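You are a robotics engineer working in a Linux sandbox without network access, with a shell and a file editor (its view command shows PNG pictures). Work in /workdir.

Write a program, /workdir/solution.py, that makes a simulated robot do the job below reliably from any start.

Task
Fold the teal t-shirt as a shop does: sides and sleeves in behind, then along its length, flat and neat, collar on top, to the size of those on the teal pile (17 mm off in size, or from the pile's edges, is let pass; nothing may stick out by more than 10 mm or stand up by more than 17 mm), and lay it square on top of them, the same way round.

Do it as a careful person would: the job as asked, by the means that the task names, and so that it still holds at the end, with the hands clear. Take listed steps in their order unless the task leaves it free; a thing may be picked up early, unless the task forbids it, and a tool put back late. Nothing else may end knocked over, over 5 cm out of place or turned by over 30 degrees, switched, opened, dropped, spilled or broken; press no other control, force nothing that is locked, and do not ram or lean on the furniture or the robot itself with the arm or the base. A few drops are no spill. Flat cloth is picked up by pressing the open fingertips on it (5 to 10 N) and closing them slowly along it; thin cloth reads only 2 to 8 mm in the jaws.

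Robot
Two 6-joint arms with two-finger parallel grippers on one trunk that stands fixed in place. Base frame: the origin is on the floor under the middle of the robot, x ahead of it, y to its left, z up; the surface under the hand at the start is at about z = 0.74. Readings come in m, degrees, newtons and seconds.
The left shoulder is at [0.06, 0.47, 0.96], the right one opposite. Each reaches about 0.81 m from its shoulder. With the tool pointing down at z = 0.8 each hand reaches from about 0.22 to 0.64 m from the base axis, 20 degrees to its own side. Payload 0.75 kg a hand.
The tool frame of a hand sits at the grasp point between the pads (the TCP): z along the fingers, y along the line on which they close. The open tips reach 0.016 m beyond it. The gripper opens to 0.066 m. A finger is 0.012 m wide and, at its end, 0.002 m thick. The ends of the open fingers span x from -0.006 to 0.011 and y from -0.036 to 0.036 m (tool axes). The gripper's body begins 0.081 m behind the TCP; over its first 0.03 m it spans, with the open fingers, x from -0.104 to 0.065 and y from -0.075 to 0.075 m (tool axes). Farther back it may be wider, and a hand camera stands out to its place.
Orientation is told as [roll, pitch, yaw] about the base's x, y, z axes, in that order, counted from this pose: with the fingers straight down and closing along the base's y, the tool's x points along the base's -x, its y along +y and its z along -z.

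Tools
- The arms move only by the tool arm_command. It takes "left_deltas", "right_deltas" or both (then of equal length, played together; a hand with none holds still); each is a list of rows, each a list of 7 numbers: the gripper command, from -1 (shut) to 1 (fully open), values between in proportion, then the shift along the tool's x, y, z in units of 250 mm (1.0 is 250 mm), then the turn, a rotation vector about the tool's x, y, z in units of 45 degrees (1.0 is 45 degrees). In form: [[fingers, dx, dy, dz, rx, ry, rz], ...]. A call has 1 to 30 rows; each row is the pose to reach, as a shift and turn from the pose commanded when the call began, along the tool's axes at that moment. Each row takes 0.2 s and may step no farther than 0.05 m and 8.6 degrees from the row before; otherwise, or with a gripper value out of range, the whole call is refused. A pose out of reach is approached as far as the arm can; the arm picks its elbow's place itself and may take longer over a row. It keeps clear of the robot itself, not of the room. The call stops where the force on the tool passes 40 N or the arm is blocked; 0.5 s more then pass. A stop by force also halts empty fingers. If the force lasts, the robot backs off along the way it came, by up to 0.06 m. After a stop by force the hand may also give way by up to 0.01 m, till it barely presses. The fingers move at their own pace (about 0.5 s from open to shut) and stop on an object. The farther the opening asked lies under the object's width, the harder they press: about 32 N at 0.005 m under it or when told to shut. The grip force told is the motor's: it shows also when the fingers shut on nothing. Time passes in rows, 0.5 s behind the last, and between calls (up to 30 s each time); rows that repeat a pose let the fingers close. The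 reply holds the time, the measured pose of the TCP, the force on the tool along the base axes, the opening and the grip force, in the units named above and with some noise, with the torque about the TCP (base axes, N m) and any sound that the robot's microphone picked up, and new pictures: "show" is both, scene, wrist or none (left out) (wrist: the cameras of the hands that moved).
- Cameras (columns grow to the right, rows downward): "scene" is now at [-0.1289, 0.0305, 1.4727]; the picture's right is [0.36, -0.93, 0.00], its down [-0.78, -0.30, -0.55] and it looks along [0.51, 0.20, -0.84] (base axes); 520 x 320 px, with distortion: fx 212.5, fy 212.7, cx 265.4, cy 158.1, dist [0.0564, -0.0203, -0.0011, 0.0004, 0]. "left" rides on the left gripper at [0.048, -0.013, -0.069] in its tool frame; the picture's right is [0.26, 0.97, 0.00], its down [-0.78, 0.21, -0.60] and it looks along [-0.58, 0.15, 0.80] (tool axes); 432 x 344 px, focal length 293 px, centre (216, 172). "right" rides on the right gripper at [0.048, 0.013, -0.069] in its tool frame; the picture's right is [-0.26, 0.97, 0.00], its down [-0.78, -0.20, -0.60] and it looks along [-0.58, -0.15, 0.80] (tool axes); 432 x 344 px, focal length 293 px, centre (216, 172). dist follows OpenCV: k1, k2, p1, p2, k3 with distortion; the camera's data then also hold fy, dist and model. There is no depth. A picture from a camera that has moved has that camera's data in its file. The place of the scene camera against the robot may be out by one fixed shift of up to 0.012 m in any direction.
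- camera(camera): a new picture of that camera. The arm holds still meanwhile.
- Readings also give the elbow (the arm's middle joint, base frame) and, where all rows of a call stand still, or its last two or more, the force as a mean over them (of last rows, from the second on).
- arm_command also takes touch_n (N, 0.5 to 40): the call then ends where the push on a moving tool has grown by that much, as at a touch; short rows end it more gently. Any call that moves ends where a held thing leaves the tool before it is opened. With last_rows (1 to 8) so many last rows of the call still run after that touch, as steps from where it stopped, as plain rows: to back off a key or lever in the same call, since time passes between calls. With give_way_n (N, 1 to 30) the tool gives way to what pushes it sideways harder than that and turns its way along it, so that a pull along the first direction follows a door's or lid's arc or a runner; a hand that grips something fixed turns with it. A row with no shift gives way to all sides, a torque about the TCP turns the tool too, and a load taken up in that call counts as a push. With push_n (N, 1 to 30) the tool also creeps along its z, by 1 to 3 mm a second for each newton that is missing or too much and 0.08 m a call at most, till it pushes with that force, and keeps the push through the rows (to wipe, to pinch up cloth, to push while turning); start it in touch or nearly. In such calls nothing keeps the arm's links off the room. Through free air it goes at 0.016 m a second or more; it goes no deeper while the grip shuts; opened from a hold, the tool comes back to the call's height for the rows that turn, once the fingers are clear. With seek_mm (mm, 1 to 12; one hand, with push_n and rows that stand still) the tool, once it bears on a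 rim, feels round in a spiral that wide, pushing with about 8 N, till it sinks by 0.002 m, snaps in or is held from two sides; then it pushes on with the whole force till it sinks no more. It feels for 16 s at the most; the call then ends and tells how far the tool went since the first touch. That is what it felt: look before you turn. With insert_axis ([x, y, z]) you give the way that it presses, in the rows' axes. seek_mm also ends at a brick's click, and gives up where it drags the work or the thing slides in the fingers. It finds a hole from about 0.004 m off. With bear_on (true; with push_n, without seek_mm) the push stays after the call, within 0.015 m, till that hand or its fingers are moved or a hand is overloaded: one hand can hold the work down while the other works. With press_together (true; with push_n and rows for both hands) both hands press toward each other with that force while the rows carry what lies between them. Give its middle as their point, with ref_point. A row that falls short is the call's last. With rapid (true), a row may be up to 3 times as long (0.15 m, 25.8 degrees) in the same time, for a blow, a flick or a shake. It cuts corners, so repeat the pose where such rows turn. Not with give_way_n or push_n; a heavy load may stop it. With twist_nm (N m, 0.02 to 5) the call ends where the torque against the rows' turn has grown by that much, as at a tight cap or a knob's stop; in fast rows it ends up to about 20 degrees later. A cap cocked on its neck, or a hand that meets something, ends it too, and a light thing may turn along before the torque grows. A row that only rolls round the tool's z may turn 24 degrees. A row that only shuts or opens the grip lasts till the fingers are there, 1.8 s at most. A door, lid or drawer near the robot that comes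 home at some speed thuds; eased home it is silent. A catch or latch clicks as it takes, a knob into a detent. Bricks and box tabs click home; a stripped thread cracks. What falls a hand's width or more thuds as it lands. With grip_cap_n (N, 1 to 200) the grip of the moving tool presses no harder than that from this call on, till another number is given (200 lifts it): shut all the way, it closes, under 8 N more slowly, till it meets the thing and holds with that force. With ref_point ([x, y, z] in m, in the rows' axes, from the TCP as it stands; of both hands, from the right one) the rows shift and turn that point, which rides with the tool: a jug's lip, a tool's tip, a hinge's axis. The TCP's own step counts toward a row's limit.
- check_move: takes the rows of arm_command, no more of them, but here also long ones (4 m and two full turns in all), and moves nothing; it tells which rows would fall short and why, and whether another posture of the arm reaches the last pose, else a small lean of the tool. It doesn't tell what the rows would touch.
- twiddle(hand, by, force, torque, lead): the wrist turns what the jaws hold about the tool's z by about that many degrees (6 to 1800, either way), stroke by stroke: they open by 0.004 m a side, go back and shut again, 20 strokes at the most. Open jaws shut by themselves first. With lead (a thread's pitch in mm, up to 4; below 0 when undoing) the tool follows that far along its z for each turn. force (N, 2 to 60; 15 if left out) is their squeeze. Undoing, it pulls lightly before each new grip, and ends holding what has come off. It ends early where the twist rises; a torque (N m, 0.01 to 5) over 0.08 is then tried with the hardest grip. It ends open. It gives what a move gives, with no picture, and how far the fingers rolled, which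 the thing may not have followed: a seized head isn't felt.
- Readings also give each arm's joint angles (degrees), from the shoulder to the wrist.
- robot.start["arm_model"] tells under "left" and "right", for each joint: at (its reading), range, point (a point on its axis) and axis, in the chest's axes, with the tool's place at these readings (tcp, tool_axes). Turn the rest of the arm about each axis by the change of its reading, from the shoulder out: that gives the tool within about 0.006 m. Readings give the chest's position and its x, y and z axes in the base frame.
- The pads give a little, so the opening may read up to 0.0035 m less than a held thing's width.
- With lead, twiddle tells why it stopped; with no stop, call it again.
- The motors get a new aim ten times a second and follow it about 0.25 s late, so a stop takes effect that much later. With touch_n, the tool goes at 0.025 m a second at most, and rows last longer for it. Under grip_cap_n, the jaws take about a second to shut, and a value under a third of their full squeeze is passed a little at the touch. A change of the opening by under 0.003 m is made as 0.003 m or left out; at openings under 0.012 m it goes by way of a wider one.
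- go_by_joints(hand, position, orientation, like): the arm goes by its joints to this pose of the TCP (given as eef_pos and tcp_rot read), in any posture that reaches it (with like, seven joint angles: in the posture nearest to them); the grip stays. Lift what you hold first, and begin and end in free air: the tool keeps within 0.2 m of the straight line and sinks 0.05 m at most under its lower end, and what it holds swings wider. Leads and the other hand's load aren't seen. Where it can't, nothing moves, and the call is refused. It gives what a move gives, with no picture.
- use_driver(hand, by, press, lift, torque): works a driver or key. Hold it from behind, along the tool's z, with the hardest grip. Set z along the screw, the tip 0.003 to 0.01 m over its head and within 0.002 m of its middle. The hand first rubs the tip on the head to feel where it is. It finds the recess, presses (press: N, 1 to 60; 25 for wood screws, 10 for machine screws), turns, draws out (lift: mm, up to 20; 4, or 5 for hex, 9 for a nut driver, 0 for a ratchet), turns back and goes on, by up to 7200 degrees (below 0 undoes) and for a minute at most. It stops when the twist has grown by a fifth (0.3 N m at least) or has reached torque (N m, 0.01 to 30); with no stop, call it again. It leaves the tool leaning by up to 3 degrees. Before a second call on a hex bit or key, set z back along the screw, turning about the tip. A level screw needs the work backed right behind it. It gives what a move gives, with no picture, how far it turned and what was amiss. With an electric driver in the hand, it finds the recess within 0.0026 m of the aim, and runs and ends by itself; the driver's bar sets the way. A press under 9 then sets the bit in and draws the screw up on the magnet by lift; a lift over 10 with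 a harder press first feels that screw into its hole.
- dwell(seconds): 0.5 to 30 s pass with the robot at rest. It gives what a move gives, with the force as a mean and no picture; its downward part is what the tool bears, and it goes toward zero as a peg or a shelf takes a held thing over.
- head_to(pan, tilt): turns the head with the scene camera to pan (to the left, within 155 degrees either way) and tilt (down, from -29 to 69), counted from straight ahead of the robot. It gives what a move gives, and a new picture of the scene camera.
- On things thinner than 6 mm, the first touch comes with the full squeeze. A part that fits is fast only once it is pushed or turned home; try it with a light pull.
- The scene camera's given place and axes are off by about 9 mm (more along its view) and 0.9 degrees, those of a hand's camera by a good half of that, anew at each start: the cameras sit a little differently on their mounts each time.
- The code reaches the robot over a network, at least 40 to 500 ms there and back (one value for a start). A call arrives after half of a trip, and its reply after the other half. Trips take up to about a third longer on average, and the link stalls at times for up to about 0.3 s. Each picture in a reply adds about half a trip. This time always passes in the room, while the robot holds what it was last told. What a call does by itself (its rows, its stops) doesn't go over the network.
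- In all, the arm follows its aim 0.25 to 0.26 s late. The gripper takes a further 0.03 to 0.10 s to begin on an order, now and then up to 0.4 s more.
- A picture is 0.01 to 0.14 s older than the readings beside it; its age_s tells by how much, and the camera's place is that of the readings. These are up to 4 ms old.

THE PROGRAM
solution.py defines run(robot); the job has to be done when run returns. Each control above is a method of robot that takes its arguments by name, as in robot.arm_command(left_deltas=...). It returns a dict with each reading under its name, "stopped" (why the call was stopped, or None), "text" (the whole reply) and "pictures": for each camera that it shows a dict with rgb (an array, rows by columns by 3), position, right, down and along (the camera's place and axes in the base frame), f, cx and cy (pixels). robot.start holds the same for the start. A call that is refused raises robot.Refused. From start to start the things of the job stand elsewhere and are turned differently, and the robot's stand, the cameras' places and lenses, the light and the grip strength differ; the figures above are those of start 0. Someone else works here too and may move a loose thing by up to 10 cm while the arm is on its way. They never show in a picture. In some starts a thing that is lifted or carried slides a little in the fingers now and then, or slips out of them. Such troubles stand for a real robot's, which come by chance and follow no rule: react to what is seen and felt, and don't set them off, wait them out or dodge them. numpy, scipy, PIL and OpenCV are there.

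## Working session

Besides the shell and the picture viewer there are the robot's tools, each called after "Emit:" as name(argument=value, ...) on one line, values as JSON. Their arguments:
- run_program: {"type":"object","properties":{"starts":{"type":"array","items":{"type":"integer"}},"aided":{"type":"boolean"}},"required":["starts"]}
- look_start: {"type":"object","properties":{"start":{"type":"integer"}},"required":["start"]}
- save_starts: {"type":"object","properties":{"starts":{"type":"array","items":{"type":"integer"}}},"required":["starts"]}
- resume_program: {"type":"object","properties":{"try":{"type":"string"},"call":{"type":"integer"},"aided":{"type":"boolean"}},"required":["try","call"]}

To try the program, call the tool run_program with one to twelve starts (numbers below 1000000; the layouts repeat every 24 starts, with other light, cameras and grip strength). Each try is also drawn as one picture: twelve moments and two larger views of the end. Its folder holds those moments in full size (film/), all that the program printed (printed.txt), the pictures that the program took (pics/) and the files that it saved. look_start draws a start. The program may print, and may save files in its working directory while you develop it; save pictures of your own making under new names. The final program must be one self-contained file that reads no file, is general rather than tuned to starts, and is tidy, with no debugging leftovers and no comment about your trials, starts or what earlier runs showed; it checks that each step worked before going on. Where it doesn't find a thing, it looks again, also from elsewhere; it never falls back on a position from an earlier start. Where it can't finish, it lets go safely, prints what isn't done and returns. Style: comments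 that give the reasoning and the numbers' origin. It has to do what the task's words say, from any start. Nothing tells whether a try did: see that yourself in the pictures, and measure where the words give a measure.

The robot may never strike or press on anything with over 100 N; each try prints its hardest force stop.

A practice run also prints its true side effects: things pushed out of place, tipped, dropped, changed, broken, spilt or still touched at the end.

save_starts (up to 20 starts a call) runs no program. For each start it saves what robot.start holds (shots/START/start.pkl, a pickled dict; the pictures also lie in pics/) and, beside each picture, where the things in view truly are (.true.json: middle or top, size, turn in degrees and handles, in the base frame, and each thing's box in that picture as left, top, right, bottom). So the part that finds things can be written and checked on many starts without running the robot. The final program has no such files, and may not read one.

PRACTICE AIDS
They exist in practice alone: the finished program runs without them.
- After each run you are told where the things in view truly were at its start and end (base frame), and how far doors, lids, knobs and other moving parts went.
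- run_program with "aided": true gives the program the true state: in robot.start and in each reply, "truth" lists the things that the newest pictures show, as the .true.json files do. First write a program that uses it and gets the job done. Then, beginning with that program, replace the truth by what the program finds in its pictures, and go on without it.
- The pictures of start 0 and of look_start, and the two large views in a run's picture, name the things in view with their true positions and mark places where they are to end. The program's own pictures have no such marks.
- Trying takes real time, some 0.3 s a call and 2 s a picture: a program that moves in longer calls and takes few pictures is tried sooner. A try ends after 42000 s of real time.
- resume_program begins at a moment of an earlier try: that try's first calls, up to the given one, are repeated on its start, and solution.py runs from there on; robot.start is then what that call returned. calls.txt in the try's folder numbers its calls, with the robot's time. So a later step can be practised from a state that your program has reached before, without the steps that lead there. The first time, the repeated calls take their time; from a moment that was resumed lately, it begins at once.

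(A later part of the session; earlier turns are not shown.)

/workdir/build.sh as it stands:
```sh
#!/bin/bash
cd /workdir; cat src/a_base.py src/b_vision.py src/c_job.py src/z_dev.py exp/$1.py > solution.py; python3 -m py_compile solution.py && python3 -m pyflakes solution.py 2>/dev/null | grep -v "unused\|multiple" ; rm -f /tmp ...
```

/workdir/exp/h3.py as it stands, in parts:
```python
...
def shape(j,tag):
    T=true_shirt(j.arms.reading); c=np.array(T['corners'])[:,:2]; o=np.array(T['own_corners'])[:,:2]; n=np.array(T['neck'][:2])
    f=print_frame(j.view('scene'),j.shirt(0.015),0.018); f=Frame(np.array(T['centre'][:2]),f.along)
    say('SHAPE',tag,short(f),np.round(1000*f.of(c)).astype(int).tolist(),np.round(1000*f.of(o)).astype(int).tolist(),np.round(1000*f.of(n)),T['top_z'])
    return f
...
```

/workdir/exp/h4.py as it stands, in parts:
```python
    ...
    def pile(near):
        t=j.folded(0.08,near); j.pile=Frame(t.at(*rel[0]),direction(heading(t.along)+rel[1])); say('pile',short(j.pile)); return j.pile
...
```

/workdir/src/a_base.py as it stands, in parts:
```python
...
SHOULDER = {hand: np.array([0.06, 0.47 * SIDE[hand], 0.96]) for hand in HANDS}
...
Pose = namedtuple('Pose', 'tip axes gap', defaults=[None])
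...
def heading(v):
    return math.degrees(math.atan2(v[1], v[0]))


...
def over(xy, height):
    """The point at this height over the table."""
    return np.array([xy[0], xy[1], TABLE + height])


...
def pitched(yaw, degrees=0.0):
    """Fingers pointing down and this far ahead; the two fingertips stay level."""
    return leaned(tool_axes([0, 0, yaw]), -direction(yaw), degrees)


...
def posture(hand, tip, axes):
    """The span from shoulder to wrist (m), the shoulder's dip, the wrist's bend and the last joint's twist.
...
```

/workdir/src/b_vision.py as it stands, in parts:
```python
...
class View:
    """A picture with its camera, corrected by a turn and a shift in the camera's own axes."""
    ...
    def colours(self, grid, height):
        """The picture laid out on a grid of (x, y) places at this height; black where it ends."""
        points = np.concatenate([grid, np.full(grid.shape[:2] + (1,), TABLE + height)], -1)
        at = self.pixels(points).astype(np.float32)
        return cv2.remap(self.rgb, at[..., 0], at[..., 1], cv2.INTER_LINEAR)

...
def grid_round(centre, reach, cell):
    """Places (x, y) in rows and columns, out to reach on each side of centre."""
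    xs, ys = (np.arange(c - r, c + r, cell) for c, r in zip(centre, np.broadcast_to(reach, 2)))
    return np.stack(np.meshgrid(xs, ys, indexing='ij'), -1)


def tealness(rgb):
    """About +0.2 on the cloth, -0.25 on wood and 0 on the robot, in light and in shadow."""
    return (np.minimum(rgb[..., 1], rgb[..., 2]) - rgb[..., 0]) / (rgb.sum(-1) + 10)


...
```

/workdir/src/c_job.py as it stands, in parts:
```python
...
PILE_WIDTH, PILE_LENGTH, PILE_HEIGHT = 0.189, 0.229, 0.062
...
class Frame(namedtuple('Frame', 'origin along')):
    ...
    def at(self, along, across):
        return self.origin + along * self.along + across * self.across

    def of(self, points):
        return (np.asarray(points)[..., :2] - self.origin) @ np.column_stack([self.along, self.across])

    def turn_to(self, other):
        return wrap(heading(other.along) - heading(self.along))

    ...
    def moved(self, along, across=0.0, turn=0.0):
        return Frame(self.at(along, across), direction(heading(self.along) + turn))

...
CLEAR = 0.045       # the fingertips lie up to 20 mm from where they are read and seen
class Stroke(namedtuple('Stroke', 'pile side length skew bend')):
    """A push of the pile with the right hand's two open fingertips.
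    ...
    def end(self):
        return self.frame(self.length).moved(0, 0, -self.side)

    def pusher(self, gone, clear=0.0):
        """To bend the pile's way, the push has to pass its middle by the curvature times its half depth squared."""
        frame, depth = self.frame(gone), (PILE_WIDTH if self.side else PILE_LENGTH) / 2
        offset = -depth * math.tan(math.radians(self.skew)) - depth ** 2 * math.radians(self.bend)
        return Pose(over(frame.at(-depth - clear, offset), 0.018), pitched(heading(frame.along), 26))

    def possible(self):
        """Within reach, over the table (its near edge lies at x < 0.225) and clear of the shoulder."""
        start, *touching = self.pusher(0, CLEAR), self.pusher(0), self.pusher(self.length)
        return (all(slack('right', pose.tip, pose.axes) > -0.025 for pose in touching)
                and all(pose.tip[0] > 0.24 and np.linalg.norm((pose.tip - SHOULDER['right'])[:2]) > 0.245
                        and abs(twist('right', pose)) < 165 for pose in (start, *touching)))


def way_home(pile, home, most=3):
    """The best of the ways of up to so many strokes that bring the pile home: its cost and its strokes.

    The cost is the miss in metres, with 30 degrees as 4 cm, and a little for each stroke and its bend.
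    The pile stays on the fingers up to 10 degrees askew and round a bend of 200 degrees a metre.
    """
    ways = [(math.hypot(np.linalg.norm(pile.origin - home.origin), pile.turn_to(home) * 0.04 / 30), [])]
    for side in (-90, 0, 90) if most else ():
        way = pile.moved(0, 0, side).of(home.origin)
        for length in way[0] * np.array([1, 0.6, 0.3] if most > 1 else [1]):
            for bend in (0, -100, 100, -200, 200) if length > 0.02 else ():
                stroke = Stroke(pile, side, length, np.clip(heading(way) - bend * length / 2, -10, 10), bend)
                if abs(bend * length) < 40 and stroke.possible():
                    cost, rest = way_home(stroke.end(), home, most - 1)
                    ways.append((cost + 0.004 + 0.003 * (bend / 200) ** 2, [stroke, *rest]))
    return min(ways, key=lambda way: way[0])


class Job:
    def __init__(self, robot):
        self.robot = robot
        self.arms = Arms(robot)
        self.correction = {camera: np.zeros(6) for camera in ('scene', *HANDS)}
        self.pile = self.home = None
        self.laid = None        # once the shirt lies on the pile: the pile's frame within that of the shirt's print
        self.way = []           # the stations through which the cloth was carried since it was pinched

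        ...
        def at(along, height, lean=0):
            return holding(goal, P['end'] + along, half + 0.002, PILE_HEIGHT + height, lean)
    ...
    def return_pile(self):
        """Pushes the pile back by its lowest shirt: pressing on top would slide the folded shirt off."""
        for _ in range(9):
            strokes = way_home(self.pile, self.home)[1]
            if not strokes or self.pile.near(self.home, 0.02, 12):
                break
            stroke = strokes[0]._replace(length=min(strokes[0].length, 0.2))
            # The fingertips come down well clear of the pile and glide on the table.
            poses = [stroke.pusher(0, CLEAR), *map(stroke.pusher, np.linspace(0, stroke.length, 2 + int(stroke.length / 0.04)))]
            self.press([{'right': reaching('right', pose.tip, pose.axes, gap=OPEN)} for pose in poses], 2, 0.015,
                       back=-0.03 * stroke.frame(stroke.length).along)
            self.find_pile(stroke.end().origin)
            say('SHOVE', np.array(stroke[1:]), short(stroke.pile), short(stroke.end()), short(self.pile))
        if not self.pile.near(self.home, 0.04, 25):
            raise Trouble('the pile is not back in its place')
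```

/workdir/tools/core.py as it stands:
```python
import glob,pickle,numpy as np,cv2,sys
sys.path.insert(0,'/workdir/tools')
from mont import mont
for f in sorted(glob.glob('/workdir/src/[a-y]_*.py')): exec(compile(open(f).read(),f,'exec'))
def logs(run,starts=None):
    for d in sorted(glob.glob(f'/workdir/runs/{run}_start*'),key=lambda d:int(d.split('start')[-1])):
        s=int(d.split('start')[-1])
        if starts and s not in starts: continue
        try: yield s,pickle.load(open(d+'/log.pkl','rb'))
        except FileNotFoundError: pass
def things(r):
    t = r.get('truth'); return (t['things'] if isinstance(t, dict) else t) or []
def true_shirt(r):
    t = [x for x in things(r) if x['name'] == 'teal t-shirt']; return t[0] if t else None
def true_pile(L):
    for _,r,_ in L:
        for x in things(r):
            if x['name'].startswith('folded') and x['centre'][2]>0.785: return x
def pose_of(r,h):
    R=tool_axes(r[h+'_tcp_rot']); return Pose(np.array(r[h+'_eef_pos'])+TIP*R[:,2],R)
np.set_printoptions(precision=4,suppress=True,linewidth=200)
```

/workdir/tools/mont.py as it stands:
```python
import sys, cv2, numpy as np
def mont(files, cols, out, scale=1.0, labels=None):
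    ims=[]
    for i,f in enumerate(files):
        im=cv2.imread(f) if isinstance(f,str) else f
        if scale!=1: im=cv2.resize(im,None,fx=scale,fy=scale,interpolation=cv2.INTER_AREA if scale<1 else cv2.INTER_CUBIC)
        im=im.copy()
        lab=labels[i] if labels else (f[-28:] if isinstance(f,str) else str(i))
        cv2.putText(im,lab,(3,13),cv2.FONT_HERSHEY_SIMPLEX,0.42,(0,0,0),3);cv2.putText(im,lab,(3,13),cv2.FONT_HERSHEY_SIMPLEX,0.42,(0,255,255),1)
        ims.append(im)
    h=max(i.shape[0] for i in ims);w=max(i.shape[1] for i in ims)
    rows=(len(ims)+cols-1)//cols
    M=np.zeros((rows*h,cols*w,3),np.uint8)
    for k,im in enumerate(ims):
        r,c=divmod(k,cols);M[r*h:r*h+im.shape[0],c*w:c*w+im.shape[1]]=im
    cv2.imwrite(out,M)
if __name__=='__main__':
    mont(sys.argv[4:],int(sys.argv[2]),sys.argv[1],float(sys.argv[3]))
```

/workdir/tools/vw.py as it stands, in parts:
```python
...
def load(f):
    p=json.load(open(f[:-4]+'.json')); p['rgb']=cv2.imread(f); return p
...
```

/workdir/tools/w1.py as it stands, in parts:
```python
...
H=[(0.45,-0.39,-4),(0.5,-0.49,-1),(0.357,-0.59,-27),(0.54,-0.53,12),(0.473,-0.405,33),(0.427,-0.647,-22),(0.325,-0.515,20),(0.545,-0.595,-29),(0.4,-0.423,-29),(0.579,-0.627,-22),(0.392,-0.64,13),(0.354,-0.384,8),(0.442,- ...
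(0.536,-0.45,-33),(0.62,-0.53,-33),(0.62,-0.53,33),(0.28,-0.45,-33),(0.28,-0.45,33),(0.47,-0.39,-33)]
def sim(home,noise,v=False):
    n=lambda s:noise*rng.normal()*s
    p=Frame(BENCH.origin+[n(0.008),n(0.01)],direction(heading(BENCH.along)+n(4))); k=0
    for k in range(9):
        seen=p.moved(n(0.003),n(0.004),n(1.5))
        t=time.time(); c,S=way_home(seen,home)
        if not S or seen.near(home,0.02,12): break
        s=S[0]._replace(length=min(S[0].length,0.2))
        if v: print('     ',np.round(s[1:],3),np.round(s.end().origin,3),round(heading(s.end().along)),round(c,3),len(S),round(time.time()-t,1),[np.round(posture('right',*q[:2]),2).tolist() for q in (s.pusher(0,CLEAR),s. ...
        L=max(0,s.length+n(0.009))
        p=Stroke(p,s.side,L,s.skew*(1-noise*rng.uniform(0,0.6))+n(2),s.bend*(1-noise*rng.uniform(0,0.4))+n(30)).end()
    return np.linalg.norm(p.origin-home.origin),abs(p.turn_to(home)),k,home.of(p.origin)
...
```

View /tmp/a.png

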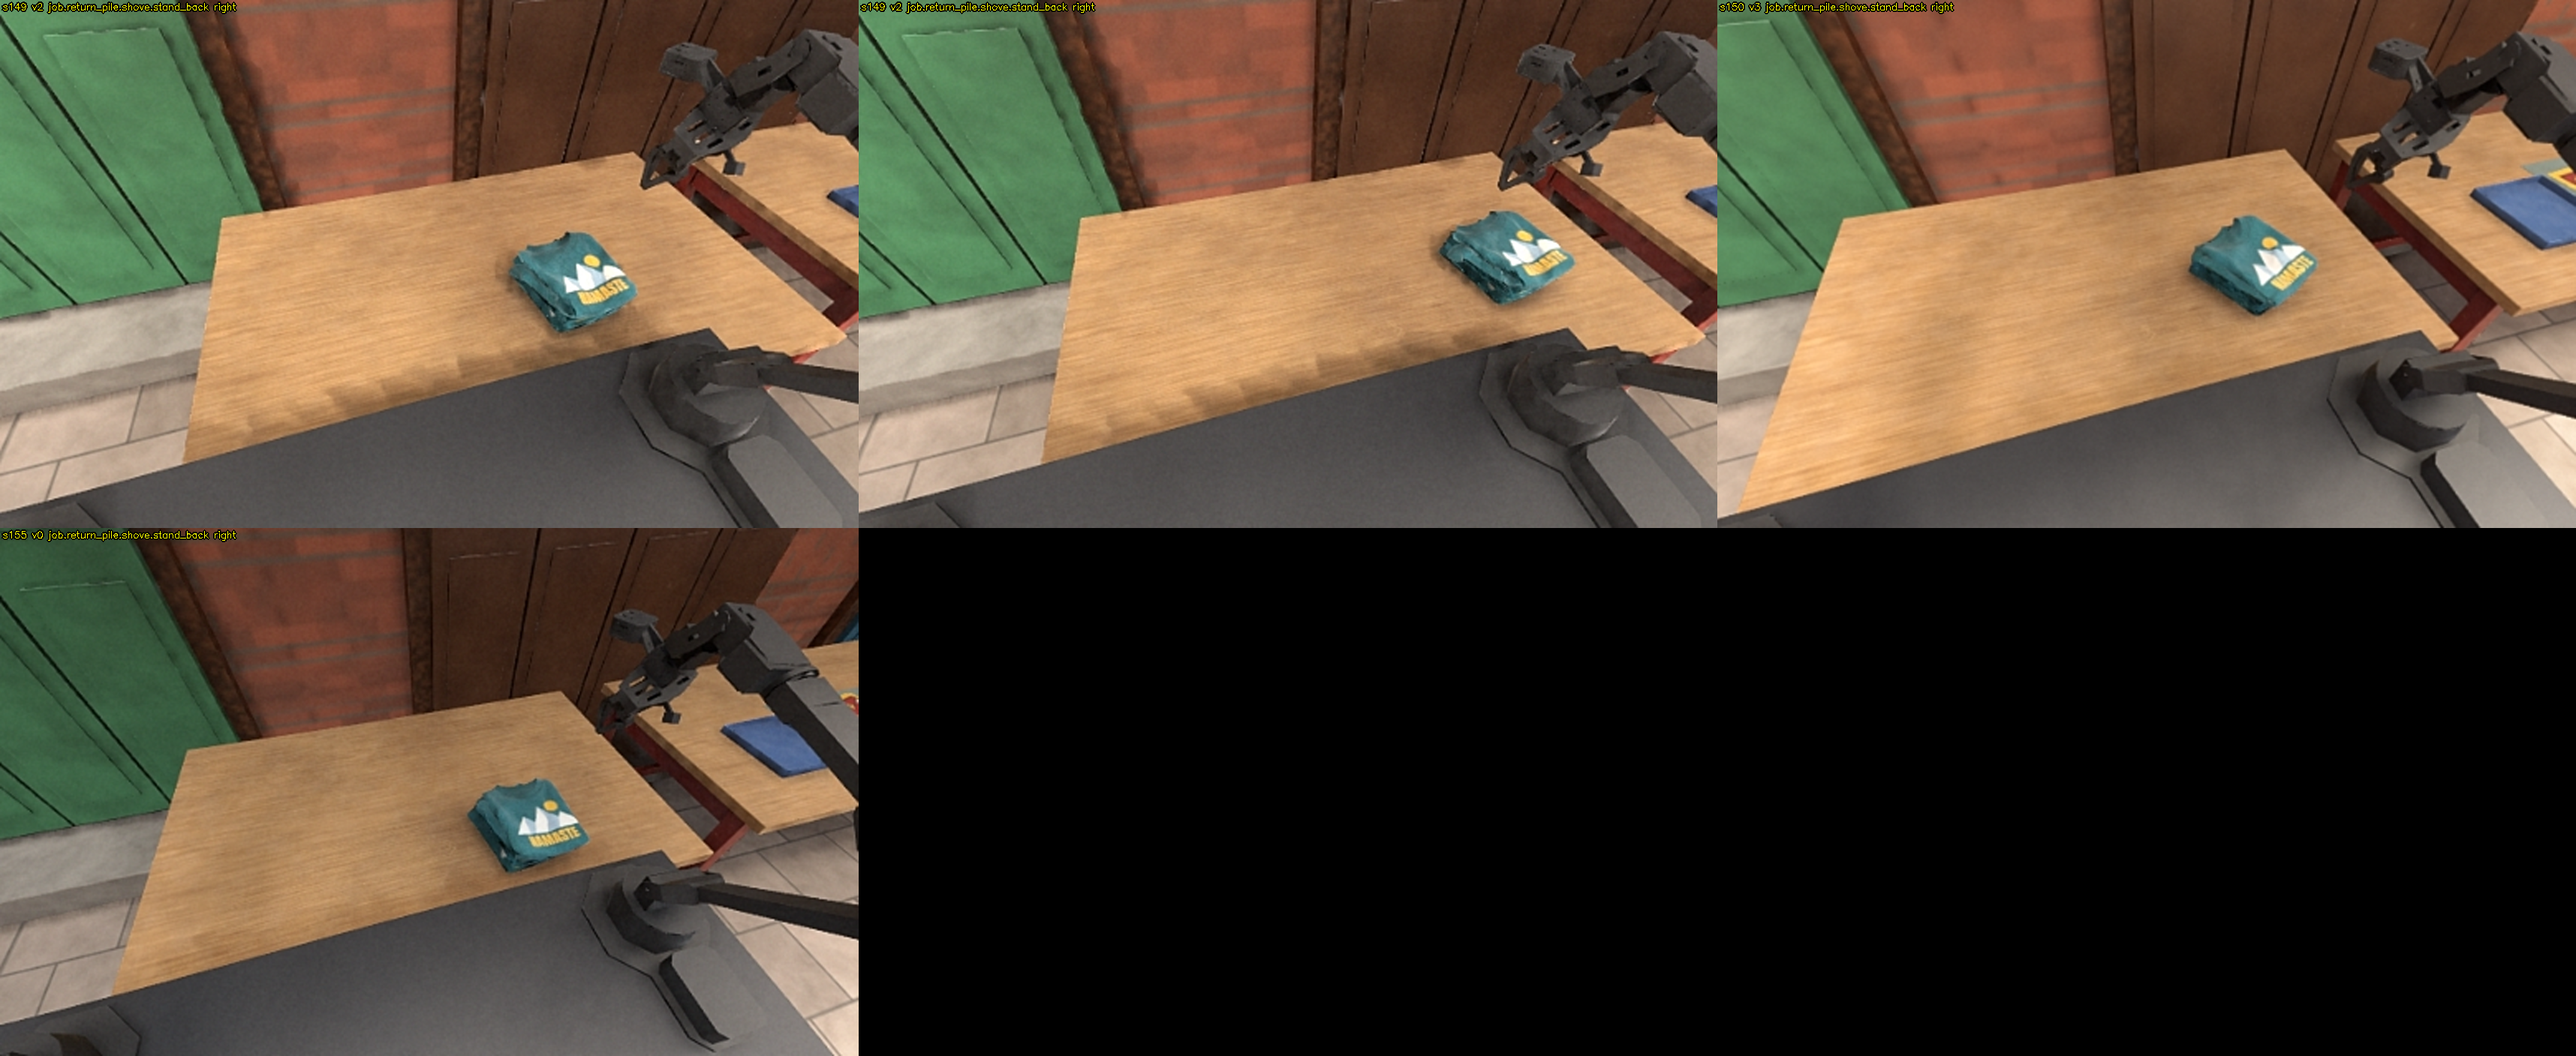

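```bash
cd /workdir && python3 - <<'EOF'
s=open('src/c_job.py').read()
a=s.index("    def pusher(self, gone"); b=s.index("class Job:")
new='''    def pusher(self, gone, clear=0.0):
        """To bend the pile's way, the push has to pass its middle by the curvature times its half depth squared.

        The fingers widen upward; pitched, only their tips touch. From behind the wrist has less room for that.
        """
        frame = self.frame(gone)
        depth, pitch = (PILE_WIDTH / 2, 26) if self.side else (PILE_LENGTH / 2, 18)
        offset = -depth * math.tan(math.radians(self.skew)) - depth ** 2 * math.radians(self.bend)
        return Pose(over(frame.at(-depth - clear, offset), 0.018), pitched(heading(frame.along), pitch))

    def possible(self, margin):
        """Within reach, over the table (its near edge lies at x < 0.225), clear of the trunk and with the wrist bent."""
        for gone, clear in ((0, CLEAR), (0, 0), (self.length, 0)):
            tip, axes, _ = self.pusher(gone, clear)
            span, _, bend, turn = posture('right', tip, axes)
            if min(0.62 + clear - span, tip[0] - 0.235, np.linalg.norm((tip - SHOULDER['right'])[:2]) - 0.24,
                   0.001 * (bend - 15), 0.001 * (172 - abs(turn))) < margin:
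                return False
        return True


def way_home(pile, home, most=4, margin=0.0):
    """The best of the ways of up to so many strokes that bring the pile home: its cost and its strokes.

    The cost is the miss in metres, with 30 degrees as 4 cm, and a little for each stroke and its bend.
    The pile stays on the fingers up to 10 degrees askew and round a bend of 200 degrees a metre.
    It ends some 12 mm from where a stroke should take it, so later strokes need that much room.
    """
    ways = [(math.hypot(np.linalg.norm(pile.origin - home.origin), pile.turn_to(home) * 0.04 / 30), [])]
    for side in (-90, 0, 90) if most and ways[0][0] > 0.015 else ():
        way = pile.moved(0, 0, side).of(home.origin)
        for length in {min(way[0], longest) for longest in (0.24, 0.14, 0.07)[:most]} if way[0] > 0.02 else ():
            for bend in (0, -100, 100, -200, 200):
                stroke = Stroke(pile, side, length, np.clip(heading(way) - bend * length / 2, -10, 10), bend)
                if abs(bend * length) < 30 and stroke.possible(margin):
                    cost, rest = way_home(stroke.end(), home, most - 1, 0.012)
                    ways.append((cost + 0.004 + 0.003 * (bend / 200) ** 2, [stroke, *rest]))
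    return min(ways, key=lambda way: way[0])


'''
s=s[:a]+new+s[b:]
s=s.replace("stroke = strokes[0]._replace(length=min(strokes[0].length, 0.2))","stroke = strokes[0]")
open('src/c_job.py','w').write(s)
t=open('tools/w1.py').read().replace("s=S[0]._replace(length=min(S[0].length,0.2))","s=S[0]"); open('tools/w1.py','w').write(t)
EOF
time timeout 550 python3 tools/w1.py 0 v
```

```text
      [-90.     0.14  10.   100.  ] [ 0.417 -0.326] 14 0.026 2 0.1 [[0.59, 65.24, 97.69, 152.03], [0.42, 34.84, 60.8, 140.21]]
      [ -90.      0.07   10.   -200.  ] [ 0.437 -0.394] 0 0.021 1 0.0 [[0.49, 43.84, 69.97, 136.94], [0.47, 41.46, 67.06, 136.48]]
(0.45, -0.39, -4) ideal [-12.  -5.] 4 2 | mean 13 4 2.0 max 13 4 fail 0.0
      [-90.     0.24  10.   100.  ] [ 0.466 -0.416] 24 0.023 2 0.5 [[0.59, 65.24, 97.69, 152.03], [0.37, 28.08, 47.08, 128.99]]
      [ -90.       0.081    8.612 -200.   ] [ 0.5   -0.491] 8 0.019 1 0.0 [[0.43, 35.1, 55.09, 126.71], [0.46, 40.06, 58.79, 121.69]]
(0.5, -0.49, -1) ideal [ 0. -1.] 9 2 | mean 1 9 2.0 max 1 9 fail 0.0
      [-90.      0.14   -2.577   0.   ] [ 0.369 -0.33 ] 0 0.019 3 0.6 [[0.61, 77.11, 108.84, 146.19], [0.45, 38.75, 67.72, 146.94]]
      [-90.      0.14   -2.577   0.   ] [ 0.362 -0.47 ] 0 0.015 2 0.1 [[0.49, 43.67, 73.54, 148.04], [0.36, 27.19, 52.4, 142.51]]
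      [ -90.       0.12     9.423 -200.   ] [ 0.357 -0.592] -24 0.011 1 0.0 [[0.39, 31.16, 57.58, 143.2], [0.39, 30.66, 55.51, 139.61]]
(0.357, -0.59, -27) ideal [ 1. -1.] 3 3 | mean 2 3 3.0 max 2 3 fail 0.0
      [-90.     0.14  10.   200.  ] [ 0.433 -0.32 ] 28 0.017 3 0.8 [[0.58, 62.7, 95.4, 153.85], [0.38, 29.56, 52.08, 135.05]]
      [-90.      0.07   -0.976   0.   ] [ 0.465 -0.382] 28 0.01 2 0.1 [[0.44, 37.46, 60.51, 132.09], [0.41, 32.67, 51.01, 124.76]]
      [ -90.       0.166    7.317 -100.   ] [ 0.541 -0.531] 11 0.006 1 0.0 [[0.42, 34.23, 54.56, 127.83], [0.46, 40.09, 55.17, 114.46]]
(0.54, -0.53, 12) ideal [ 0. -1.] 1 3 | mean 1 1 3.0 max 1 1 fail 0.0
      [-90.     0.14  10.   200.  ] [ 0.433 -0.32 ] 28 0.017 3 0.2 [[0.58, 62.7, 95.4, 153.85], [0.38, 29.56, 52.08, 135.05]]
      [-90.      0.07   -6.234 100.   ] [ 0.463 -0.384] 35 0.01 2 0.0 [[0.44, 36.63, 59.85, 132.84], [0.38, 28.9, 45.31, 123.65]]
      [ -90.       0.023   -8.566 -100.   ] [ 0.473 -0.405] 33 0.005 1 0.0 [[0.42, 33.74, 51.75, 123.5], [0.41, 33.38, 48.69, 118.6]]
(0.473, -0.405, 33) ideal [0. 0.] 0 3 | mean 0 0 3.0 max 0 0 fail 0.0
      [-90.      0.24   -5.508 100.   ] [ 0.402 -0.43 ] 24 0.023 3 0.9 [[0.6, 71.39, 103.37, 148.51], [0.33, 24.36, 44.87, 134.67]]
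      [ -90.      0.07  -10.   -200.  ] [ 0.411 -0.5  ] 10 0.019 2 0.1 [[0.4, 31.7, 53.02, 131.28], [0.4, 31.84, 51.45, 127.74]]
      [ -90.       0.147   10.    -200.   ] [ 0.425 -0.649] -19 0.012 1 0.0 [[0.38, 29.75, 52.07, 134.52], [0.44, 37.02, 57.81, 127.38]]
(0.427, -0.647, -22) ideal [-1. -3.] 3 3 | mean 3 3 3.0 max 3 3 fail 0.0
      [-90.      0.24   -8.746   0.   ] [ 0.338 -0.43 ] 0 0.025 2 0.3 [[0.61, 79.44, 110.95, 144.71], [0.37, 28.47, 55.31, 145.81]]
      [-90.      0.085 -10.    100.   ] [ 0.329 -0.516] 8 0.021 1 0.0 [[0.39, 30.74, 59.14, 148.89], [0.28, 18.97, 41.73, 143.92]]
(0.325, -0.515, 20) ideal [ 4. -2.] 12 2 | mean 5 12 2.0 max 5 12 fail 0.0
      [-90.     0.24  10.   100.  ] [ 0.466 -0.416] 24 0.051 3 1.0 [[0.59, 65.24, 97.69, 152.03], [0.37, 28.08, 47.08, 128.99]]
      [ -90.      0.07    3.23 -100.  ] [ 0.495 -0.48 ] 17 0.046 2 0.1 [[0.42, 34.29, 54.43, 127.43], [0.43, 35.01, 51.72, 120.27]]
      [ -90.       0.125   10.    -200.   ] [ 0.526 -0.603] -8 0.042 1 0.0 [[0.44, 36.57, 55.29, 123.36], [0.51, 47.19, 65.46, 117.76]]
(0.545, -0.595, -29) ideal [-13. -16.] 21 3 | mean 20 21 3.0 max 20 21 fail 0.0
      [-90.      0.07    6.124   0.   ] [ 0.383 -0.26 ] 0 0.025 4 0.1 [[0.6, 70.23, 102.28, 149.08], [0.51, 46.75, 77.08, 148.57]]
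      [ -90.      0.07   10.   -200.  ] [ 0.386 -0.331] -14 0.021 3 0.0 [[0.56, 56.74, 87.29, 146.45], [0.5, 45.75, 76.43, 150.17]]
      [  0.      0.036 -10.      0.   ] [ 0.419 -0.346] -14 0.012 2 0.0 [[0.24, 12.56, 25.3, 117.48], [0.27, 15.12, 22.12, 100.1]]
      [ -90.       0.08     7.967 -200.   ] [ 0.4   -0.424] -30 0.008 1 0.0 [[0.56, 56.2, 86.72, 146.51], [0.49, 44.44, 75.2, 150.93]]
(0.4, -0.423, -29) ideal [ 0. -1.] 1 4 | mean 1 1 4.0 max 1 1 fail 0.0
      [-90.     0.24  10.   100.  ] [ 0.466 -0.416] 24 0.049 2 1.2 [[0.59, 65.24, 97.69, 152.03], [0.37, 28.08, 47.08, 128.99]]
      [ -90.       0.239   10.    -100.   ] [ 0.557 -0.641] 0 0.044 1 0.1 [[0.41, 32.94, 53.34, 128.69], [0.5, 44.99, 58.69, 109.49]]
      [   0.       0.022   10.    -200.   ] [ 0.579 -0.637] -4 0.033 1 0.0 [[0.31, 19.51, 16.53, -57.18], [0.36, 25.8, 20.03, -29.74]]
(0.579, -0.627, -22) ideal [  4. -10.] 18 3 | mean 10 18 3.0 max 10 18 fail 0.0
      [-90.      0.24    2.163   0.   ] [ 0.384 -0.43 ] 0 0.014 3 0.9 [[0.6, 72.45, 104.37, 148.01], [0.39, 31.06, 57.27, 142.71]]
      [-90.      0.07    2.163   0.   ] [ 0.387 -0.5  ] 0 0.01 2 0.1 [[0.42, 34.47, 61.96, 144.43], [0.36, 27.18, 50.88, 139.08]]
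      [-90.      0.14   -4.837 100.   ] [ 0.392 -0.64 ] 14 0.006 1 0.0 [[0.38, 29.29, 54.72, 141.78], [0.28, 18.81, 31.43, 128.11]]
(0.392, -0.64, 13) ideal [-0. -0.] 1 3 | mean 0 1 3.0 max 0 1 fail 0.0
      [-90.      0.14   -6.178   0.   ] [ 0.36 -0.33] 0 0.012 2 0.1 [[0.61, 79.44, 111.03, 145.06], [0.45, 38.48, 67.51, 147.24]]
      [-90.      0.054  -8.878 100.   ] [ 0.354 -0.384] 5 0.008 1 0.0 [[0.48, 42.32, 72.47, 149.47], [0.39, 30.4, 57.6, 145.68]]
(0.354, -0.384, 8) ideal [-0. -0.] 3 2 | mean 0 3 2.0 max 0 3 fail 0.0
      [-90.      0.14    4.343 100.   ] [ 0.403 -0.328] 14 0.011 2 0.4 [[0.59, 67.1, 99.38, 150.84], [0.42, 34.5, 60.62, 140.76]]
      [-90.      0.2    -2.657   0.   ] [ 0.442 -0.524] 14 0.007 1 0.1 [[0.47, 41.1, 67.83, 139.57], [0.36, 27.68, 45.16, 126.49]]
(0.442, -0.524, 16) ideal [-0.  0.] 2 2 | mean 0 2 2.0 max 0 2 fail 0.0
      [ -90.      0.14   10.   -200.  ] [ 0.365 -0.332] -28 0.035 4 0.4 [[0.61, 79.44, 110.95, 144.71], [0.5, 46.34, 79.05, 158.73]]
      [   0.      0.07  -10.   -100.  ] [ 0.418 -0.379] -35 0.014 3 0.1 [[0.31, 19.66, 35.96, 120.77], [0.33, 21.81, 33.74, 107.47]]
      [  0.      0.113 -10.      0.   ] [ 0.499 -0.46 ] -35 0.01 2 0.1 [[0.3, 18.76, 33.31, 116.58], [0.33, 21.9, 27.38, 88.78]]
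      [-90.      0.043  -2.133 100.   ] [ 0.475 -0.495] -31 0.006 1 0.0 [[0.6, 72.56, 103.62, 144.53], [0.52, 49.31, 78.36, 143.49]]
(0.475, -0.495, -30) ideal [-0. -0.] 1 4 | mean 0 1 4.0 max 0 1 fail 0.0
      [-90.     0.07  10.     0.  ] [ 0.387 -0.26 ] 0 0.029 4 0.5 [[0.59, 68.49, 100.66, 150.02], [0.51, 46.58, 76.93, 148.75]]
      [ -90.      0.07   10.   -200.  ] [ 0.391 -0.331] -14 0.025 3 0.3 [[0.56, 57.44, 87.9, 145.91], [0.5, 46.37, 76.98, 149.71]]
      [   0.      0.07  -10.   -100.  ] [ 0.454 -0.364] -21 0.017 3 0.1 [[0.27, 15.05, 27.29, 113.63], [0.32, 20.86, 27.74, 93.89]]
      [   0.       0.107  -10.    -100.   ] [ 0.542 -0.428] -32 0.012 2 0.0 [[0.3, 18.88, 28.42, 103.07], [0.39, 29.04, 33.58, 80.95]]
      [-90.      0.021  10.      0.   ] [ 0.534 -0.449] -32 0.007 1 0.0 [[0.64, 79.4, 110.27, 141.9], [0.59, 66.87, 96.76, 141.59]]
(0.536, -0.45, -33) ideal [-3. -0.] 1 5 | mean 3 1 5.0 max 3 1 fail 0.0
      [-90.     0.07  10.     0.  ] [ 0.387 -0.26 ] 0 0.034 4 1.0 [[0.59, 68.49, 100.66, 150.02], [0.51, 46.58, 76.93, 148.75]]
      [ -90.      0.24   10.   -100.  ] [ 0.379 -0.504] -24 0.021 4 0.8 [[0.55, 55.25, 86.02, 147.64], [0.42, 34.09, 62.31, 146.68]]
      [  90.       0.074  -10.    -200.   ] [ 0.428 -0.447] -39 0.016 3 0.1 [[0.29, 19.91, 44.16, -146.01], [0.23, 14.56, 27.74, -136.49]]
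      [ 90.      0.055 -10.    100.   ] [ 0.469 -0.408] -33 0.009 2 0.2 [[0.27, 18.16, 33.83, -133.22], [0.32, 22.79, 32.76, -118.87]]
      [ 0.     0.193 -5.667  0.   ] [ 0.62 -0.53] -33 0.004 1 0.0 [[0.3, 18.56, 29.39, 106.86], [0.42, 32.37, 31.43, 57.9]]
(0.62, -0.53, -33) ideal [ 0. -0.] 0 5 | mean 0 0 5.0 max 0 0 fail 0.0
      [-90.     0.24  10.   100.  ] [ 0.466 -0.416] 24 0.017 3 1.0 [[0.59, 65.24, 97.69, 152.03], [0.37, 28.08, 47.08, 128.99]]
      [-90.      0.167  10.      0.   ] [ 0.561 -0.556] 24 0.012 2 0.2 [[0.39, 31.14, 51.89, 130.44], [0.42, 33.8, 42.63, 106.52]]
      [  0.      0.065  -3.232 100.   ] [ 0.62 -0.53] 30 0.008 1 0.0 [[0.36, 25.09, 29.63, -83.42], [0.44, 35.95, 38.24, -69.69]]
(0.62, -0.53, 33) ideal [ 0. -0.] 3 3 | mean 0 3 3.0 max 0 3 fail 0.0
      [ -90.       0.24    -8.072 -100.   ] [ 0.292 -0.418] -24 0.015 2 0.1 [[0.62, 79.43, 110.67, 143.54], [0.4, 31.46, 62.29, 156.76]]
      [ -90.       0.034    7.361 -200.   ] [ 0.28 -0.45] -31 0.01 1 0.0 [[0.43, 35.6, 67.37, 158.64], [0.38, 28.88, 59.84, 158.82]]
(0.28, -0.45, -33) ideal [ 0. -0.] 2 2 | mean 0 2 2.0 max 0 2 fail 0.0
      [ -90.      0.07  -10.   -200.  ] [ 0.354 -0.258] -14 0.056 2 0.1 [[0.63, 79.42, 110.3, 142.07], [0.54, 53.87, 85.74, 152.45]]
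      [-90.      0.204 -10.    100.   ] [ 0.305 -0.459] 6 0.049 1 0.0 [[0.56, 57.97, 91.11, 157.32], [0.3, 20.85, 46.84, 149.12]]
(0.28, -0.45, 33) ideal [ 16. -21.] 27 2 | mean 27 27 2.0 max 27 27 fail 0.0
      [-90.     0.07  10.     0.  ] [ 0.387 -0.26 ] 0 0.027 3 0.1 [[0.59, 68.49, 100.66, 150.02], [0.51, 46.58, 76.93, 148.75]]
      [ -90.      0.07   10.   -200.  ] [ 0.391 -0.331] -14 0.023 2 0.0 [[0.56, 57.44, 87.9, 145.91], [0.5, 46.37, 76.98, 149.71]]
      [   0.       0.091  -10.    -200.   ] [ 0.468 -0.381] -32 0.016 1 0.0 [[0.29, 17.37, 29.46, 111.16], [0.38, 27.37, 36.33, 95.72]]
(0.47, -0.39, -33) ideal [-6.  6.] 1 3 | mean 9 1 3.0 max 9 1 fail 0.0
real	0m13.661s
user	0m13.786s
sys	0m0.048s
```

```bash
cd /workdir && time timeout 570 python3 tools/w1.py 14
```

```text
(0.45, -0.39, -4) ideal [-12.  -5.] 4 2 | mean 20 11 2.6 max 33 17 fail 0.0
(0.5, -0.49, -1) ideal [ 0. -1.] 9 2 | mean 17 11 2.7 max 40 23 fail 0.0
(0.357, -0.59, -27) ideal [ 1. -1.] 3 3 | mean 12 9 2.8 max 23 18 fail 0.0
(0.54, -0.53, 12) ideal [ 0. -1.] 1 3 | mean 10 7 3.1 max 20 19 fail 0.0
(0.473, -0.405, 33) ideal [0. 0.] 0 3 | mean 14 3 2.4 max 47 10 fail 0.07
(0.427, -0.647, -22) ideal [-1. -3.] 3 3 | mean 18 15 3.9 max 49 28 fail 0.21
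(0.325, -0.515, 20) ideal [ 4. -2.] 12 2 | mean 22 15 2.6 max 42 25 fail 0.0
(0.545, -0.595, -29) ideal [-13. -16.] 21 3 | mean 52 19 3.6 max 281 47 fail 0.5
(0.4, -0.423, -29) ideal [ 0. -1.] 1 4 | mean 19 9 3.1 max 60 19 fail 0.07
(0.579, -0.627, -22) ideal [  4. -10.] 18 3 | mean 19 23 3.7 max 107 34 fail 0.5
(0.392, -0.64, 13) ideal [-0. -0.] 1 3 | mean 17 5 3.0 max 58 17 fail 0.07
(0.354, -0.384, 8) ideal [-0. -0.] 3 2 | mean 11 4 2.0 max 18 13 fail 0.0
(0.442, -0.524, 16) ideal [-0.  0.] 2 2 | mean 14 5 2.8 max 70 15 fail 0.07
(0.475, -0.495, -30) ideal [-0. -0.] 1 4 | mean 10 3 3.6 max 20 7 fail 0.0
(0.536, -0.45, -33) ideal [-3. -0.] 1 5 | mean 38 26 3.4 max 119 50 fail 0.57
(0.62, -0.53, -33) ideal [ 0. -0.] 0 5 | mean 10 20 4.6 max 21 50 fail 0.43
(0.62, -0.53, 33) ideal [ 0. -0.] 3 3 | mean 10 3 3.6 max 27 6 fail 0.0
(0.28, -0.45, -33) ideal [ 0. -0.] 2 2 | mean 17 8 2.8 max 54 22 fail 0.07
(0.28, -0.45, 33) ideal [ 16. -21.] 27 2 | mean 36 34 2.5 max 61 46 fail 1.0
(0.47, -0.39, -33) ideal [-6.  6.] 1 3 | mean 20 15 3.3 max 42 43 fail 0.29
real	3m29.621s
user	3m29.684s
sys	0m0.074s
```

```bash
cd /workdir && python3 - <<'EOF'
s=open('src/c_job.py').read()
s=s.replace("""            span, _, bend, turn = posture('right', tip, axes)
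            if min(0.62 + clear - span, tip[0] - 0.235, np.linalg.norm((tip - SHOULDER['right'])[:2]) - 0.24,
                   0.001 * (bend - 15), 0.001 * (172 - abs(turn))) < margin:""","""            span, _, _, turn = posture('right', tip, axes)
            if min(0.625 + clear - span, tip[0] - 0.235, np.linalg.norm((tip - SHOULDER['right'])[:2]) - 0.24,
                   0.002 * (172 - abs(turn))) < margin:""")
s=s.replace("""            for bend in (0, -100, 100, -200, 200):
                stroke = Stroke(pile, side, length, np.clip(heading(way) - bend * length / 2, -10, 10), bend)
                if abs(bend * length) < 30 and stroke.possible(margin):
                    cost, rest = way_home(stroke.end(), home, most - 1, 0.012)
                    ways.append((cost + 0.004 + 0.003 * (bend / 200) ** 2, [stroke, *rest]))""","""            for turn in (0, -13, 13, -26, 26):
                stroke = Stroke(pile, side, length, np.clip(heading(way) - turn / 2, -10, 10), turn / length)
                if abs(stroke.bend) < 400 and stroke.possible(margin):
                    cost, rest = way_home(stroke.end(), home, most - 1, 0.015)
                    ways.append((cost + 0.004 + 0.004 * (stroke.bend / 400) ** 2, [stroke, *rest]))""")
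s=s.replace("round a bend of 200 degrees","round a bend of 400 degrees").replace("some 12 mm from","some 15 mm from").replace(", clear of the trunk and with the wrist bent."," and clear of the trunk.")
open('src/c_job.py','w').write(s)
EOF
time timeout 570 python3 tools/w1.py 10
```

```text
(0.45, -0.39, -4) ideal [ 0. -0.] 4 2 | mean 17 11 2.3 max 32 20 fail 0.0
(0.5, -0.49, -1) ideal [ 1. -2.] 1 2 | mean 12 13 3.1 max 22 28 fail 0.1
(0.357, -0.59, -27) ideal [-0. -3.] 1 2 | mean 12 8 2.8 max 23 20 fail 0.0
(0.54, -0.53, 12) ideal [ 1. -2.] 1 2 | mean 12 5 3.5 max 26 8 fail 0.0
(0.473, -0.405, 33) ideal [-0. -0.] 6 2 | mean 11 4 2.3 max 19 10 fail 0.0
(0.427, -0.647, -22) ideal [-0.  0.] 9 2 | mean 19 8 3.3 max 43 22 fail 0.0
(0.325, -0.515, 20) ideal [ 9. -5.] 7 3 | mean 18 16 2.4 max 33 29 fail 0.1
(0.545, -0.595, -29) ideal [-1. -0.] 3 3 | mean 26 9 4.1 max 167 38 fail 0.1
(0.4, -0.423, -29) ideal [-0.  1.] 3 3 | mean 13 7 2.6 max 20 26 fail 0.0
(0.579, -0.627, -22) ideal [-3.  1.] 4 3 | mean 13 5 3.9 max 20 13 fail 0.0
(0.392, -0.64, 13) ideal [-0. -0.] 0 2 | mean 14 6 2.7 max 22 12 fail 0.0
(0.354, -0.384, 8) ideal [0. 0.] 8 1 | mean 22 5 1.0 max 30 11 fail 0.0
(0.442, -0.524, 16) ideal [0. 0.] 3 2 | mean 14 3 2.1 max 30 8 fail 0.0
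(0.475, -0.495, -30) ideal [-2.  2.] 4 3 | mean 10 4 4.1 max 18 7 fail 0.0
(0.536, -0.45, -33) ideal [-2. -0.] 6 3 | mean 9 4 3.8 max 19 8 fail 0.0
(0.62, -0.53, -33) ideal [0. 0.] 6 3 | mean 16 9 3.9 max 53 28 fail 0.2
(0.62, -0.53, 33) ideal [0. 1.] 6 3 | mean 11 4 3.5 max 20 11 fail 0.0
(0.28, -0.45, -33) ideal [-0.  1.] 6 2 | mean 18 7 2.0 max 49 21 fail 0.2
(0.28, -0.45, 33) ideal [ 11. -14.] 33 2 | mean 29 22 3.0 max 50 39 fail 0.6
(0.47, -0.39, -33) ideal [-6.  0.] 6 2 | mean 15 13 3.7 max 61 35 fail 0.2
real	3m6.471s
user	3m6.516s
sys	0m0.056s
```

```bash
cd /workdir && python3 - <<'EOF'
s=open('src/c_job.py').read()
s=s.replace("""        for length in {min(way[0], longest) for longest in (0.24, 0.14, 0.07)[:most]} if way[0] > 0.02 else ():
""","""        lengths = {min(way[0], longest) for longest in (0.24, 0.14, 0.07)[:most] if way[0] > 0.02}
        # To turn the pile, the first stroke may also take it beyond home.
        for length in lengths | ({0.04, 0.07} if not margin and abs(way[0]) < 0.07 else set()):
""")
open('src/c_job.py','w').write(s)
EOF
sed -i 's/(0.28,-0.45,-33),(0.28,-0.45,33)/(0.32,-0.5,-33),(0.32,-0.5,33)/' tools/w1.py; time timeout 570 python3 tools/w1.py 10
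```

```text
(0.45, -0.39, -4) ideal [ 0. -0.] 4 2 | mean 12 3 3.6 max 19 6 fail 0.0
(0.5, -0.49, -1) ideal [ 1. -2.] 1 2 | mean 11 4 4.1 max 23 9 fail 0.0
(0.357, -0.59, -27) ideal [-0. -3.] 1 2 | mean 12 6 3.5 max 21 12 fail 0.0
(0.54, -0.53, 12) ideal [ 1. -2.] 1 2 | mean 12 3 3.3 max 22 9 fail 0.0
(0.473, -0.405, 33) ideal [-0. -0.] 6 2 | mean 14 4 2.7 max 19 10 fail 0.0
(0.427, -0.647, -22) ideal [-0.  0.] 9 2 | mean 10 4 4.6 max 19 8 fail 0.0
(0.325, -0.515, 20) ideal [ 9. -5.] 7 3 | mean 8 6 4.7 max 19 12 fail 0.0
(0.545, -0.595, -29) ideal [-1. -0.] 3 3 | mean 8 4 5.0 max 19 7 fail 0.0
(0.4, -0.423, -29) ideal [-0.  1.] 3 3 | mean 7 8 3.3 max 12 12 fail 0.0
(0.579, -0.627, -22) ideal [-3.  1.] 4 3 | mean 12 6 4.2 max 20 9 fail 0.0
(0.392, -0.64, 13) ideal [-0. -0.] 0 2 | mean 10 5 3.1 max 19 12 fail 0.0
(0.354, -0.384, 8) ideal [0. 0.] 8 1 | mean 11 5 2.5 max 18 10 fail 0.0
(0.442, -0.524, 16) ideal [0. 0.] 3 2 | mean 9 4 2.8 max 17 8 fail 0.0
(0.475, -0.495, -30) ideal [-2.  2.] 4 3 | mean 9 4 4.2 max 21 7 fail 0.0
(0.536, -0.45, -33) ideal [-2. -0.] 6 3 | mean 31 4 3.5 max 228 12 fail 0.1
(0.62, -0.53, -33) ideal [0. 0.] 6 3 | mean 8 6 4.6 max 18 11 fail 0.0
(0.62, -0.53, 33) ideal [0. 1.] 6 3 | mean 13 6 3.2 max 19 11 fail 0.0
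(0.32, -0.5, -33) ideal [ 1. -2.] 7 2 | mean 14 6 3.0 max 30 13 fail 0.0
(0.32, -0.5, 33) ideal [0. 1.] 6 4 | mean 9 6 5.7 max 18 12 fail 0.0
(0.47, -0.39, -33) ideal [-6.  0.] 6 2 | mean 10 3 4.1 max 15 6 fail 0.0
real	4m8.784s
user	4m8.769s
sys	0m0.063s
```

```bash
cd /workdir && python3 - <<'EOF'
exec(open('tools/core.py').read())
import re
n=0
for s,L in logs('065'):
    for i,(t,r,c) in enumerate(L):
        if 'short by' in r['text']:
            l=[x for x in r['text'].split('\n') if 'short by' in x]
            print(s,i,t,l[0][:260] if n<3 else re.findall(r'(left|right)?[^;]*?short by ([\d.]+)',l[0]),{h:np.round(1000*(pose_of(r,h).tip-c[h][0])).astype(int).tolist() for h in c or {}},'next',{h:np.round(1000*(pose_of(L[i+1][1],h).tip-L[i+1][2][h][0])).astype(int).tolist() for h in L[i+1][2] or {}} if i+1<len(L) else ''); n+=1
# table extent
for s,L in logs('065'):
    corr=pickle.load(open(f'/workdir/runs/065_start{s}/state.pkl','rb'))[0]
    r=[r for t,r,_ in L if 'calibrate.stand_back' in t][-1]; V=View(r['pictures']['scene'],corr['scene'])
    G=grid_round((0.6,-0.2),(0.45,0.9),0.004); T=tealness(V.colours(G,0)); wood=(T<-0.1)|(T>0.07)
    k,lab=cv2.connectedComponents(cv2.morphologyEx(wood.astype(np.uint8),cv2.MORPH_OPEN,np.ones((5,5)))); m=lab==lab[lab.shape[0]//2,lab.shape[1]//2]
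    print(s,[(round(float(G[i,0,0]),2),round(float(G[i,m[i],1].min()),2),round(float(G[i,m[i],1].max()),2)) for i in (40,75,110) if m[i].any()], 'far',round(float(G[m[:,lab.shape[1]//2],0,0].max()),2))
EOF
```

```text
145 25 job.first_side.attempt.pinch_open_side.pinch! left left hand out of reach, approached as far as the arm can: row 4 (row 4: joint 2 at its end (1 is at the shoulder); short by 0.0 m and 0.0 degrees) {'left': [4, 3, -17]} next {'left': [-1, 7, -25]}
145 35 job.first_side.attempt.pinch_open_side.pinch! left left hand out of reach, approached as far as the arm can: row 2 (row 2: joint 2 at its end (1 is at the shoulder); short by 0.0 m and 0.0 degrees) {'left': [1, -2, -3]} next {'left': [-3, 4, -13]}
145 141 job.return_pile.shove.stand_back right right hand out of reach, approached as far as the arm can: row 2 (row 2: the arm can't take that pose from this posture; short by 0.02 m and 0.0 degrees) {'right': [63, 0, -350]} next {'right': [46, -16, -37]}
147 18 job.first_side.attempt.pinch_open_side.pinch both [('', '0.003')] {'left': [2, 5, -8], 'right': [-1, -4, -5]} next {'left': [5, 6, -2], 'right': [-5, -4, -8]}
147 19 job.first_side.attempt.pinch_open_side.pinch both [('', '0.003')] {'left': [5, 6, -2], 'right': [-5, -4, -8]} next {'left': [5, 2, -4], 'right': [1, 2, -12]}
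147 24 job.first_side.attempt.pinch_open_side.pinch left [('', '0.004')] {'left': [-11, 0, 2]} next {'left': [-11, 0, 2]}
147 25 job.first_side.attempt.pinch_open_side.pinch! left [('', '0.0')] {'left': [-11, 0, 2]} next {'left': [0, 7, -23]}
147 30 job.first_side.attempt.pinch_open_side.pinch! left [('', '0.0')] {'left': [9, 1, -15]} next {'left': [0, 3, -16]}
147 34 job.first_side.attempt.pinch_open_side.pinch left [('', '0.004')] {'left': [1, -2, 7]} next {'left': [1, -2, 7]}
147 35 job.first_side.attempt.pinch_open_side.pinch! left [('', '0.0')] {'left': [1, -2, 7]} next {'left': [-1, 7, -23]}
147 40 job.first_side.attempt.pinch_open_side.pinch both [('', '0.004')] {'left': [4, 0, 3], 'right': [-4, -6, -12]} next {'left': [9, -8, -10], 'right': [4, 2, -17]}
147 45 job.first_side.attempt.pinch_open_side.pinch left [('', '0.009')] {'left': [-24, -5, 1]} next {'left': [-24, -6, 2]}
147 46 job.first_side.attempt.pinch_open_side.pinch! left [('', '0.0')] {'left': [-24, -6, 2]} next {'left': [9, 10, -29]}
150 24 job.first_side.attempt.pinch_open_side.pinch left [('', '0.003')] {'left': [-1, 0, 7]} next {'left': [-1, -2, 7]}
151 38 job.look_down right [('', '0.005')] {'right': [-3, -4, -11]} next {'right': [-4, -1, -24]}
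152 24 job.first_side.attempt.pinch_open_side.pinch left [('', '0.01')] {'left': [23, 10, -6]} next {'left': [23, 9, -6]}
152 25 job.first_side.attempt.pinch_open_side.pinch! left [('', '0.0')] {'left': [23, 9, -6]} next {'left': [-19, -3, -13]}
152 34 job.first_side.attempt.pinch_open_side.pinch left [('', '0.012')] {'left': [44, 27, -19]} next {'left': [44, 26, -19]}
152 35 job.first_side.attempt.pinch_open_side.pinch! left [('', '0.0')] {'left': [44, 26, -19]} next {'left': [-12, -1, -8]}
152 84 job.fetch_pile.slide.press! both [('', '0.001')] {'left': [-10, -33, 10], 'right': [12, -4, -22]} next {'left': [10, -6, -12], 'right': [-2, 2, -10]}
153 118 job.return_pile.shove right [('', '0.006')] {'right': [-14, 10, 10]} next {'right': [-17, 13, 10]}
154 19 job.first_side.attempt.pinch_open_side.pinch both [('', '0.004')] {'left': [2, 2, 0], 'right': [-5, 2, -15]} next {'left': [8, -4, -10], 'right': [5, 9, -23]}
155 24 job.first_side.attempt.pinch_open_side.pinch left [('', '0.006')] {'left': [4, 9, -10]} next {'left': [4, 8, -9]}
155 25 job.first_side.attempt.pinch_open_side.pinch! left [('', '0.0')] {'left': [4, 8, -9]} next {'left': [0, 1, -10]}
144 [(0.31, -1.1, 0.5), (0.45, -1.1, 0.5), (0.59, -1.1, 0.5)] far 1.05
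145 [(0.31, -1.1, 0.5), (0.45, -1.1, 0.5), (0.59, -1.1, 0.5)] far 1.05
146 [(0.31, -1.1, 0.6), (0.45, -1.1, 0.36), (0.59, -1.1, 0.36)] far 1.05
147 [(0.31, -1.1, 0.4), (0.45, -1.1, 0.4), (0.59, -1.1, 0.4)] far 1.05
148 [(0.59, -0.22, -0.06)] far 0.63
149 [(0.31, -1.1, 0.36), (0.45, -1.1, 0.36), (0.59, -1.1, 0.36)] far 1.05
150 [(0.31, -1.1, 0.57), (0.45, -1.1, 0.57), (0.59, -1.1, 0.57)] far 1.05
151 [(0.31, -1.08, 0.36), (0.45, -1.1, 0.36), (0.59, -1.1, 0.36)] far 1.05
152 [(0.31, -1.1, 0.47), (0.45, -1.1, 0.47), (0.59, -1.1, 0.46)] far 1.05
153 [(0.31, -1.1, 0.68), (0.45, -1.1, 0.42), (0.59, -1.1, 0.41)] far 1.05
154 [(0.31, -1.1, 0.46), (0.45, -1.1, 0.46), (0.59, -1.1, 0.46)] far 1.05
155 [(0.31, -1.1, 0.5), (0.45, -1.1, 0.5), (0.59, -1.1, 0.5)] far 1.05
```

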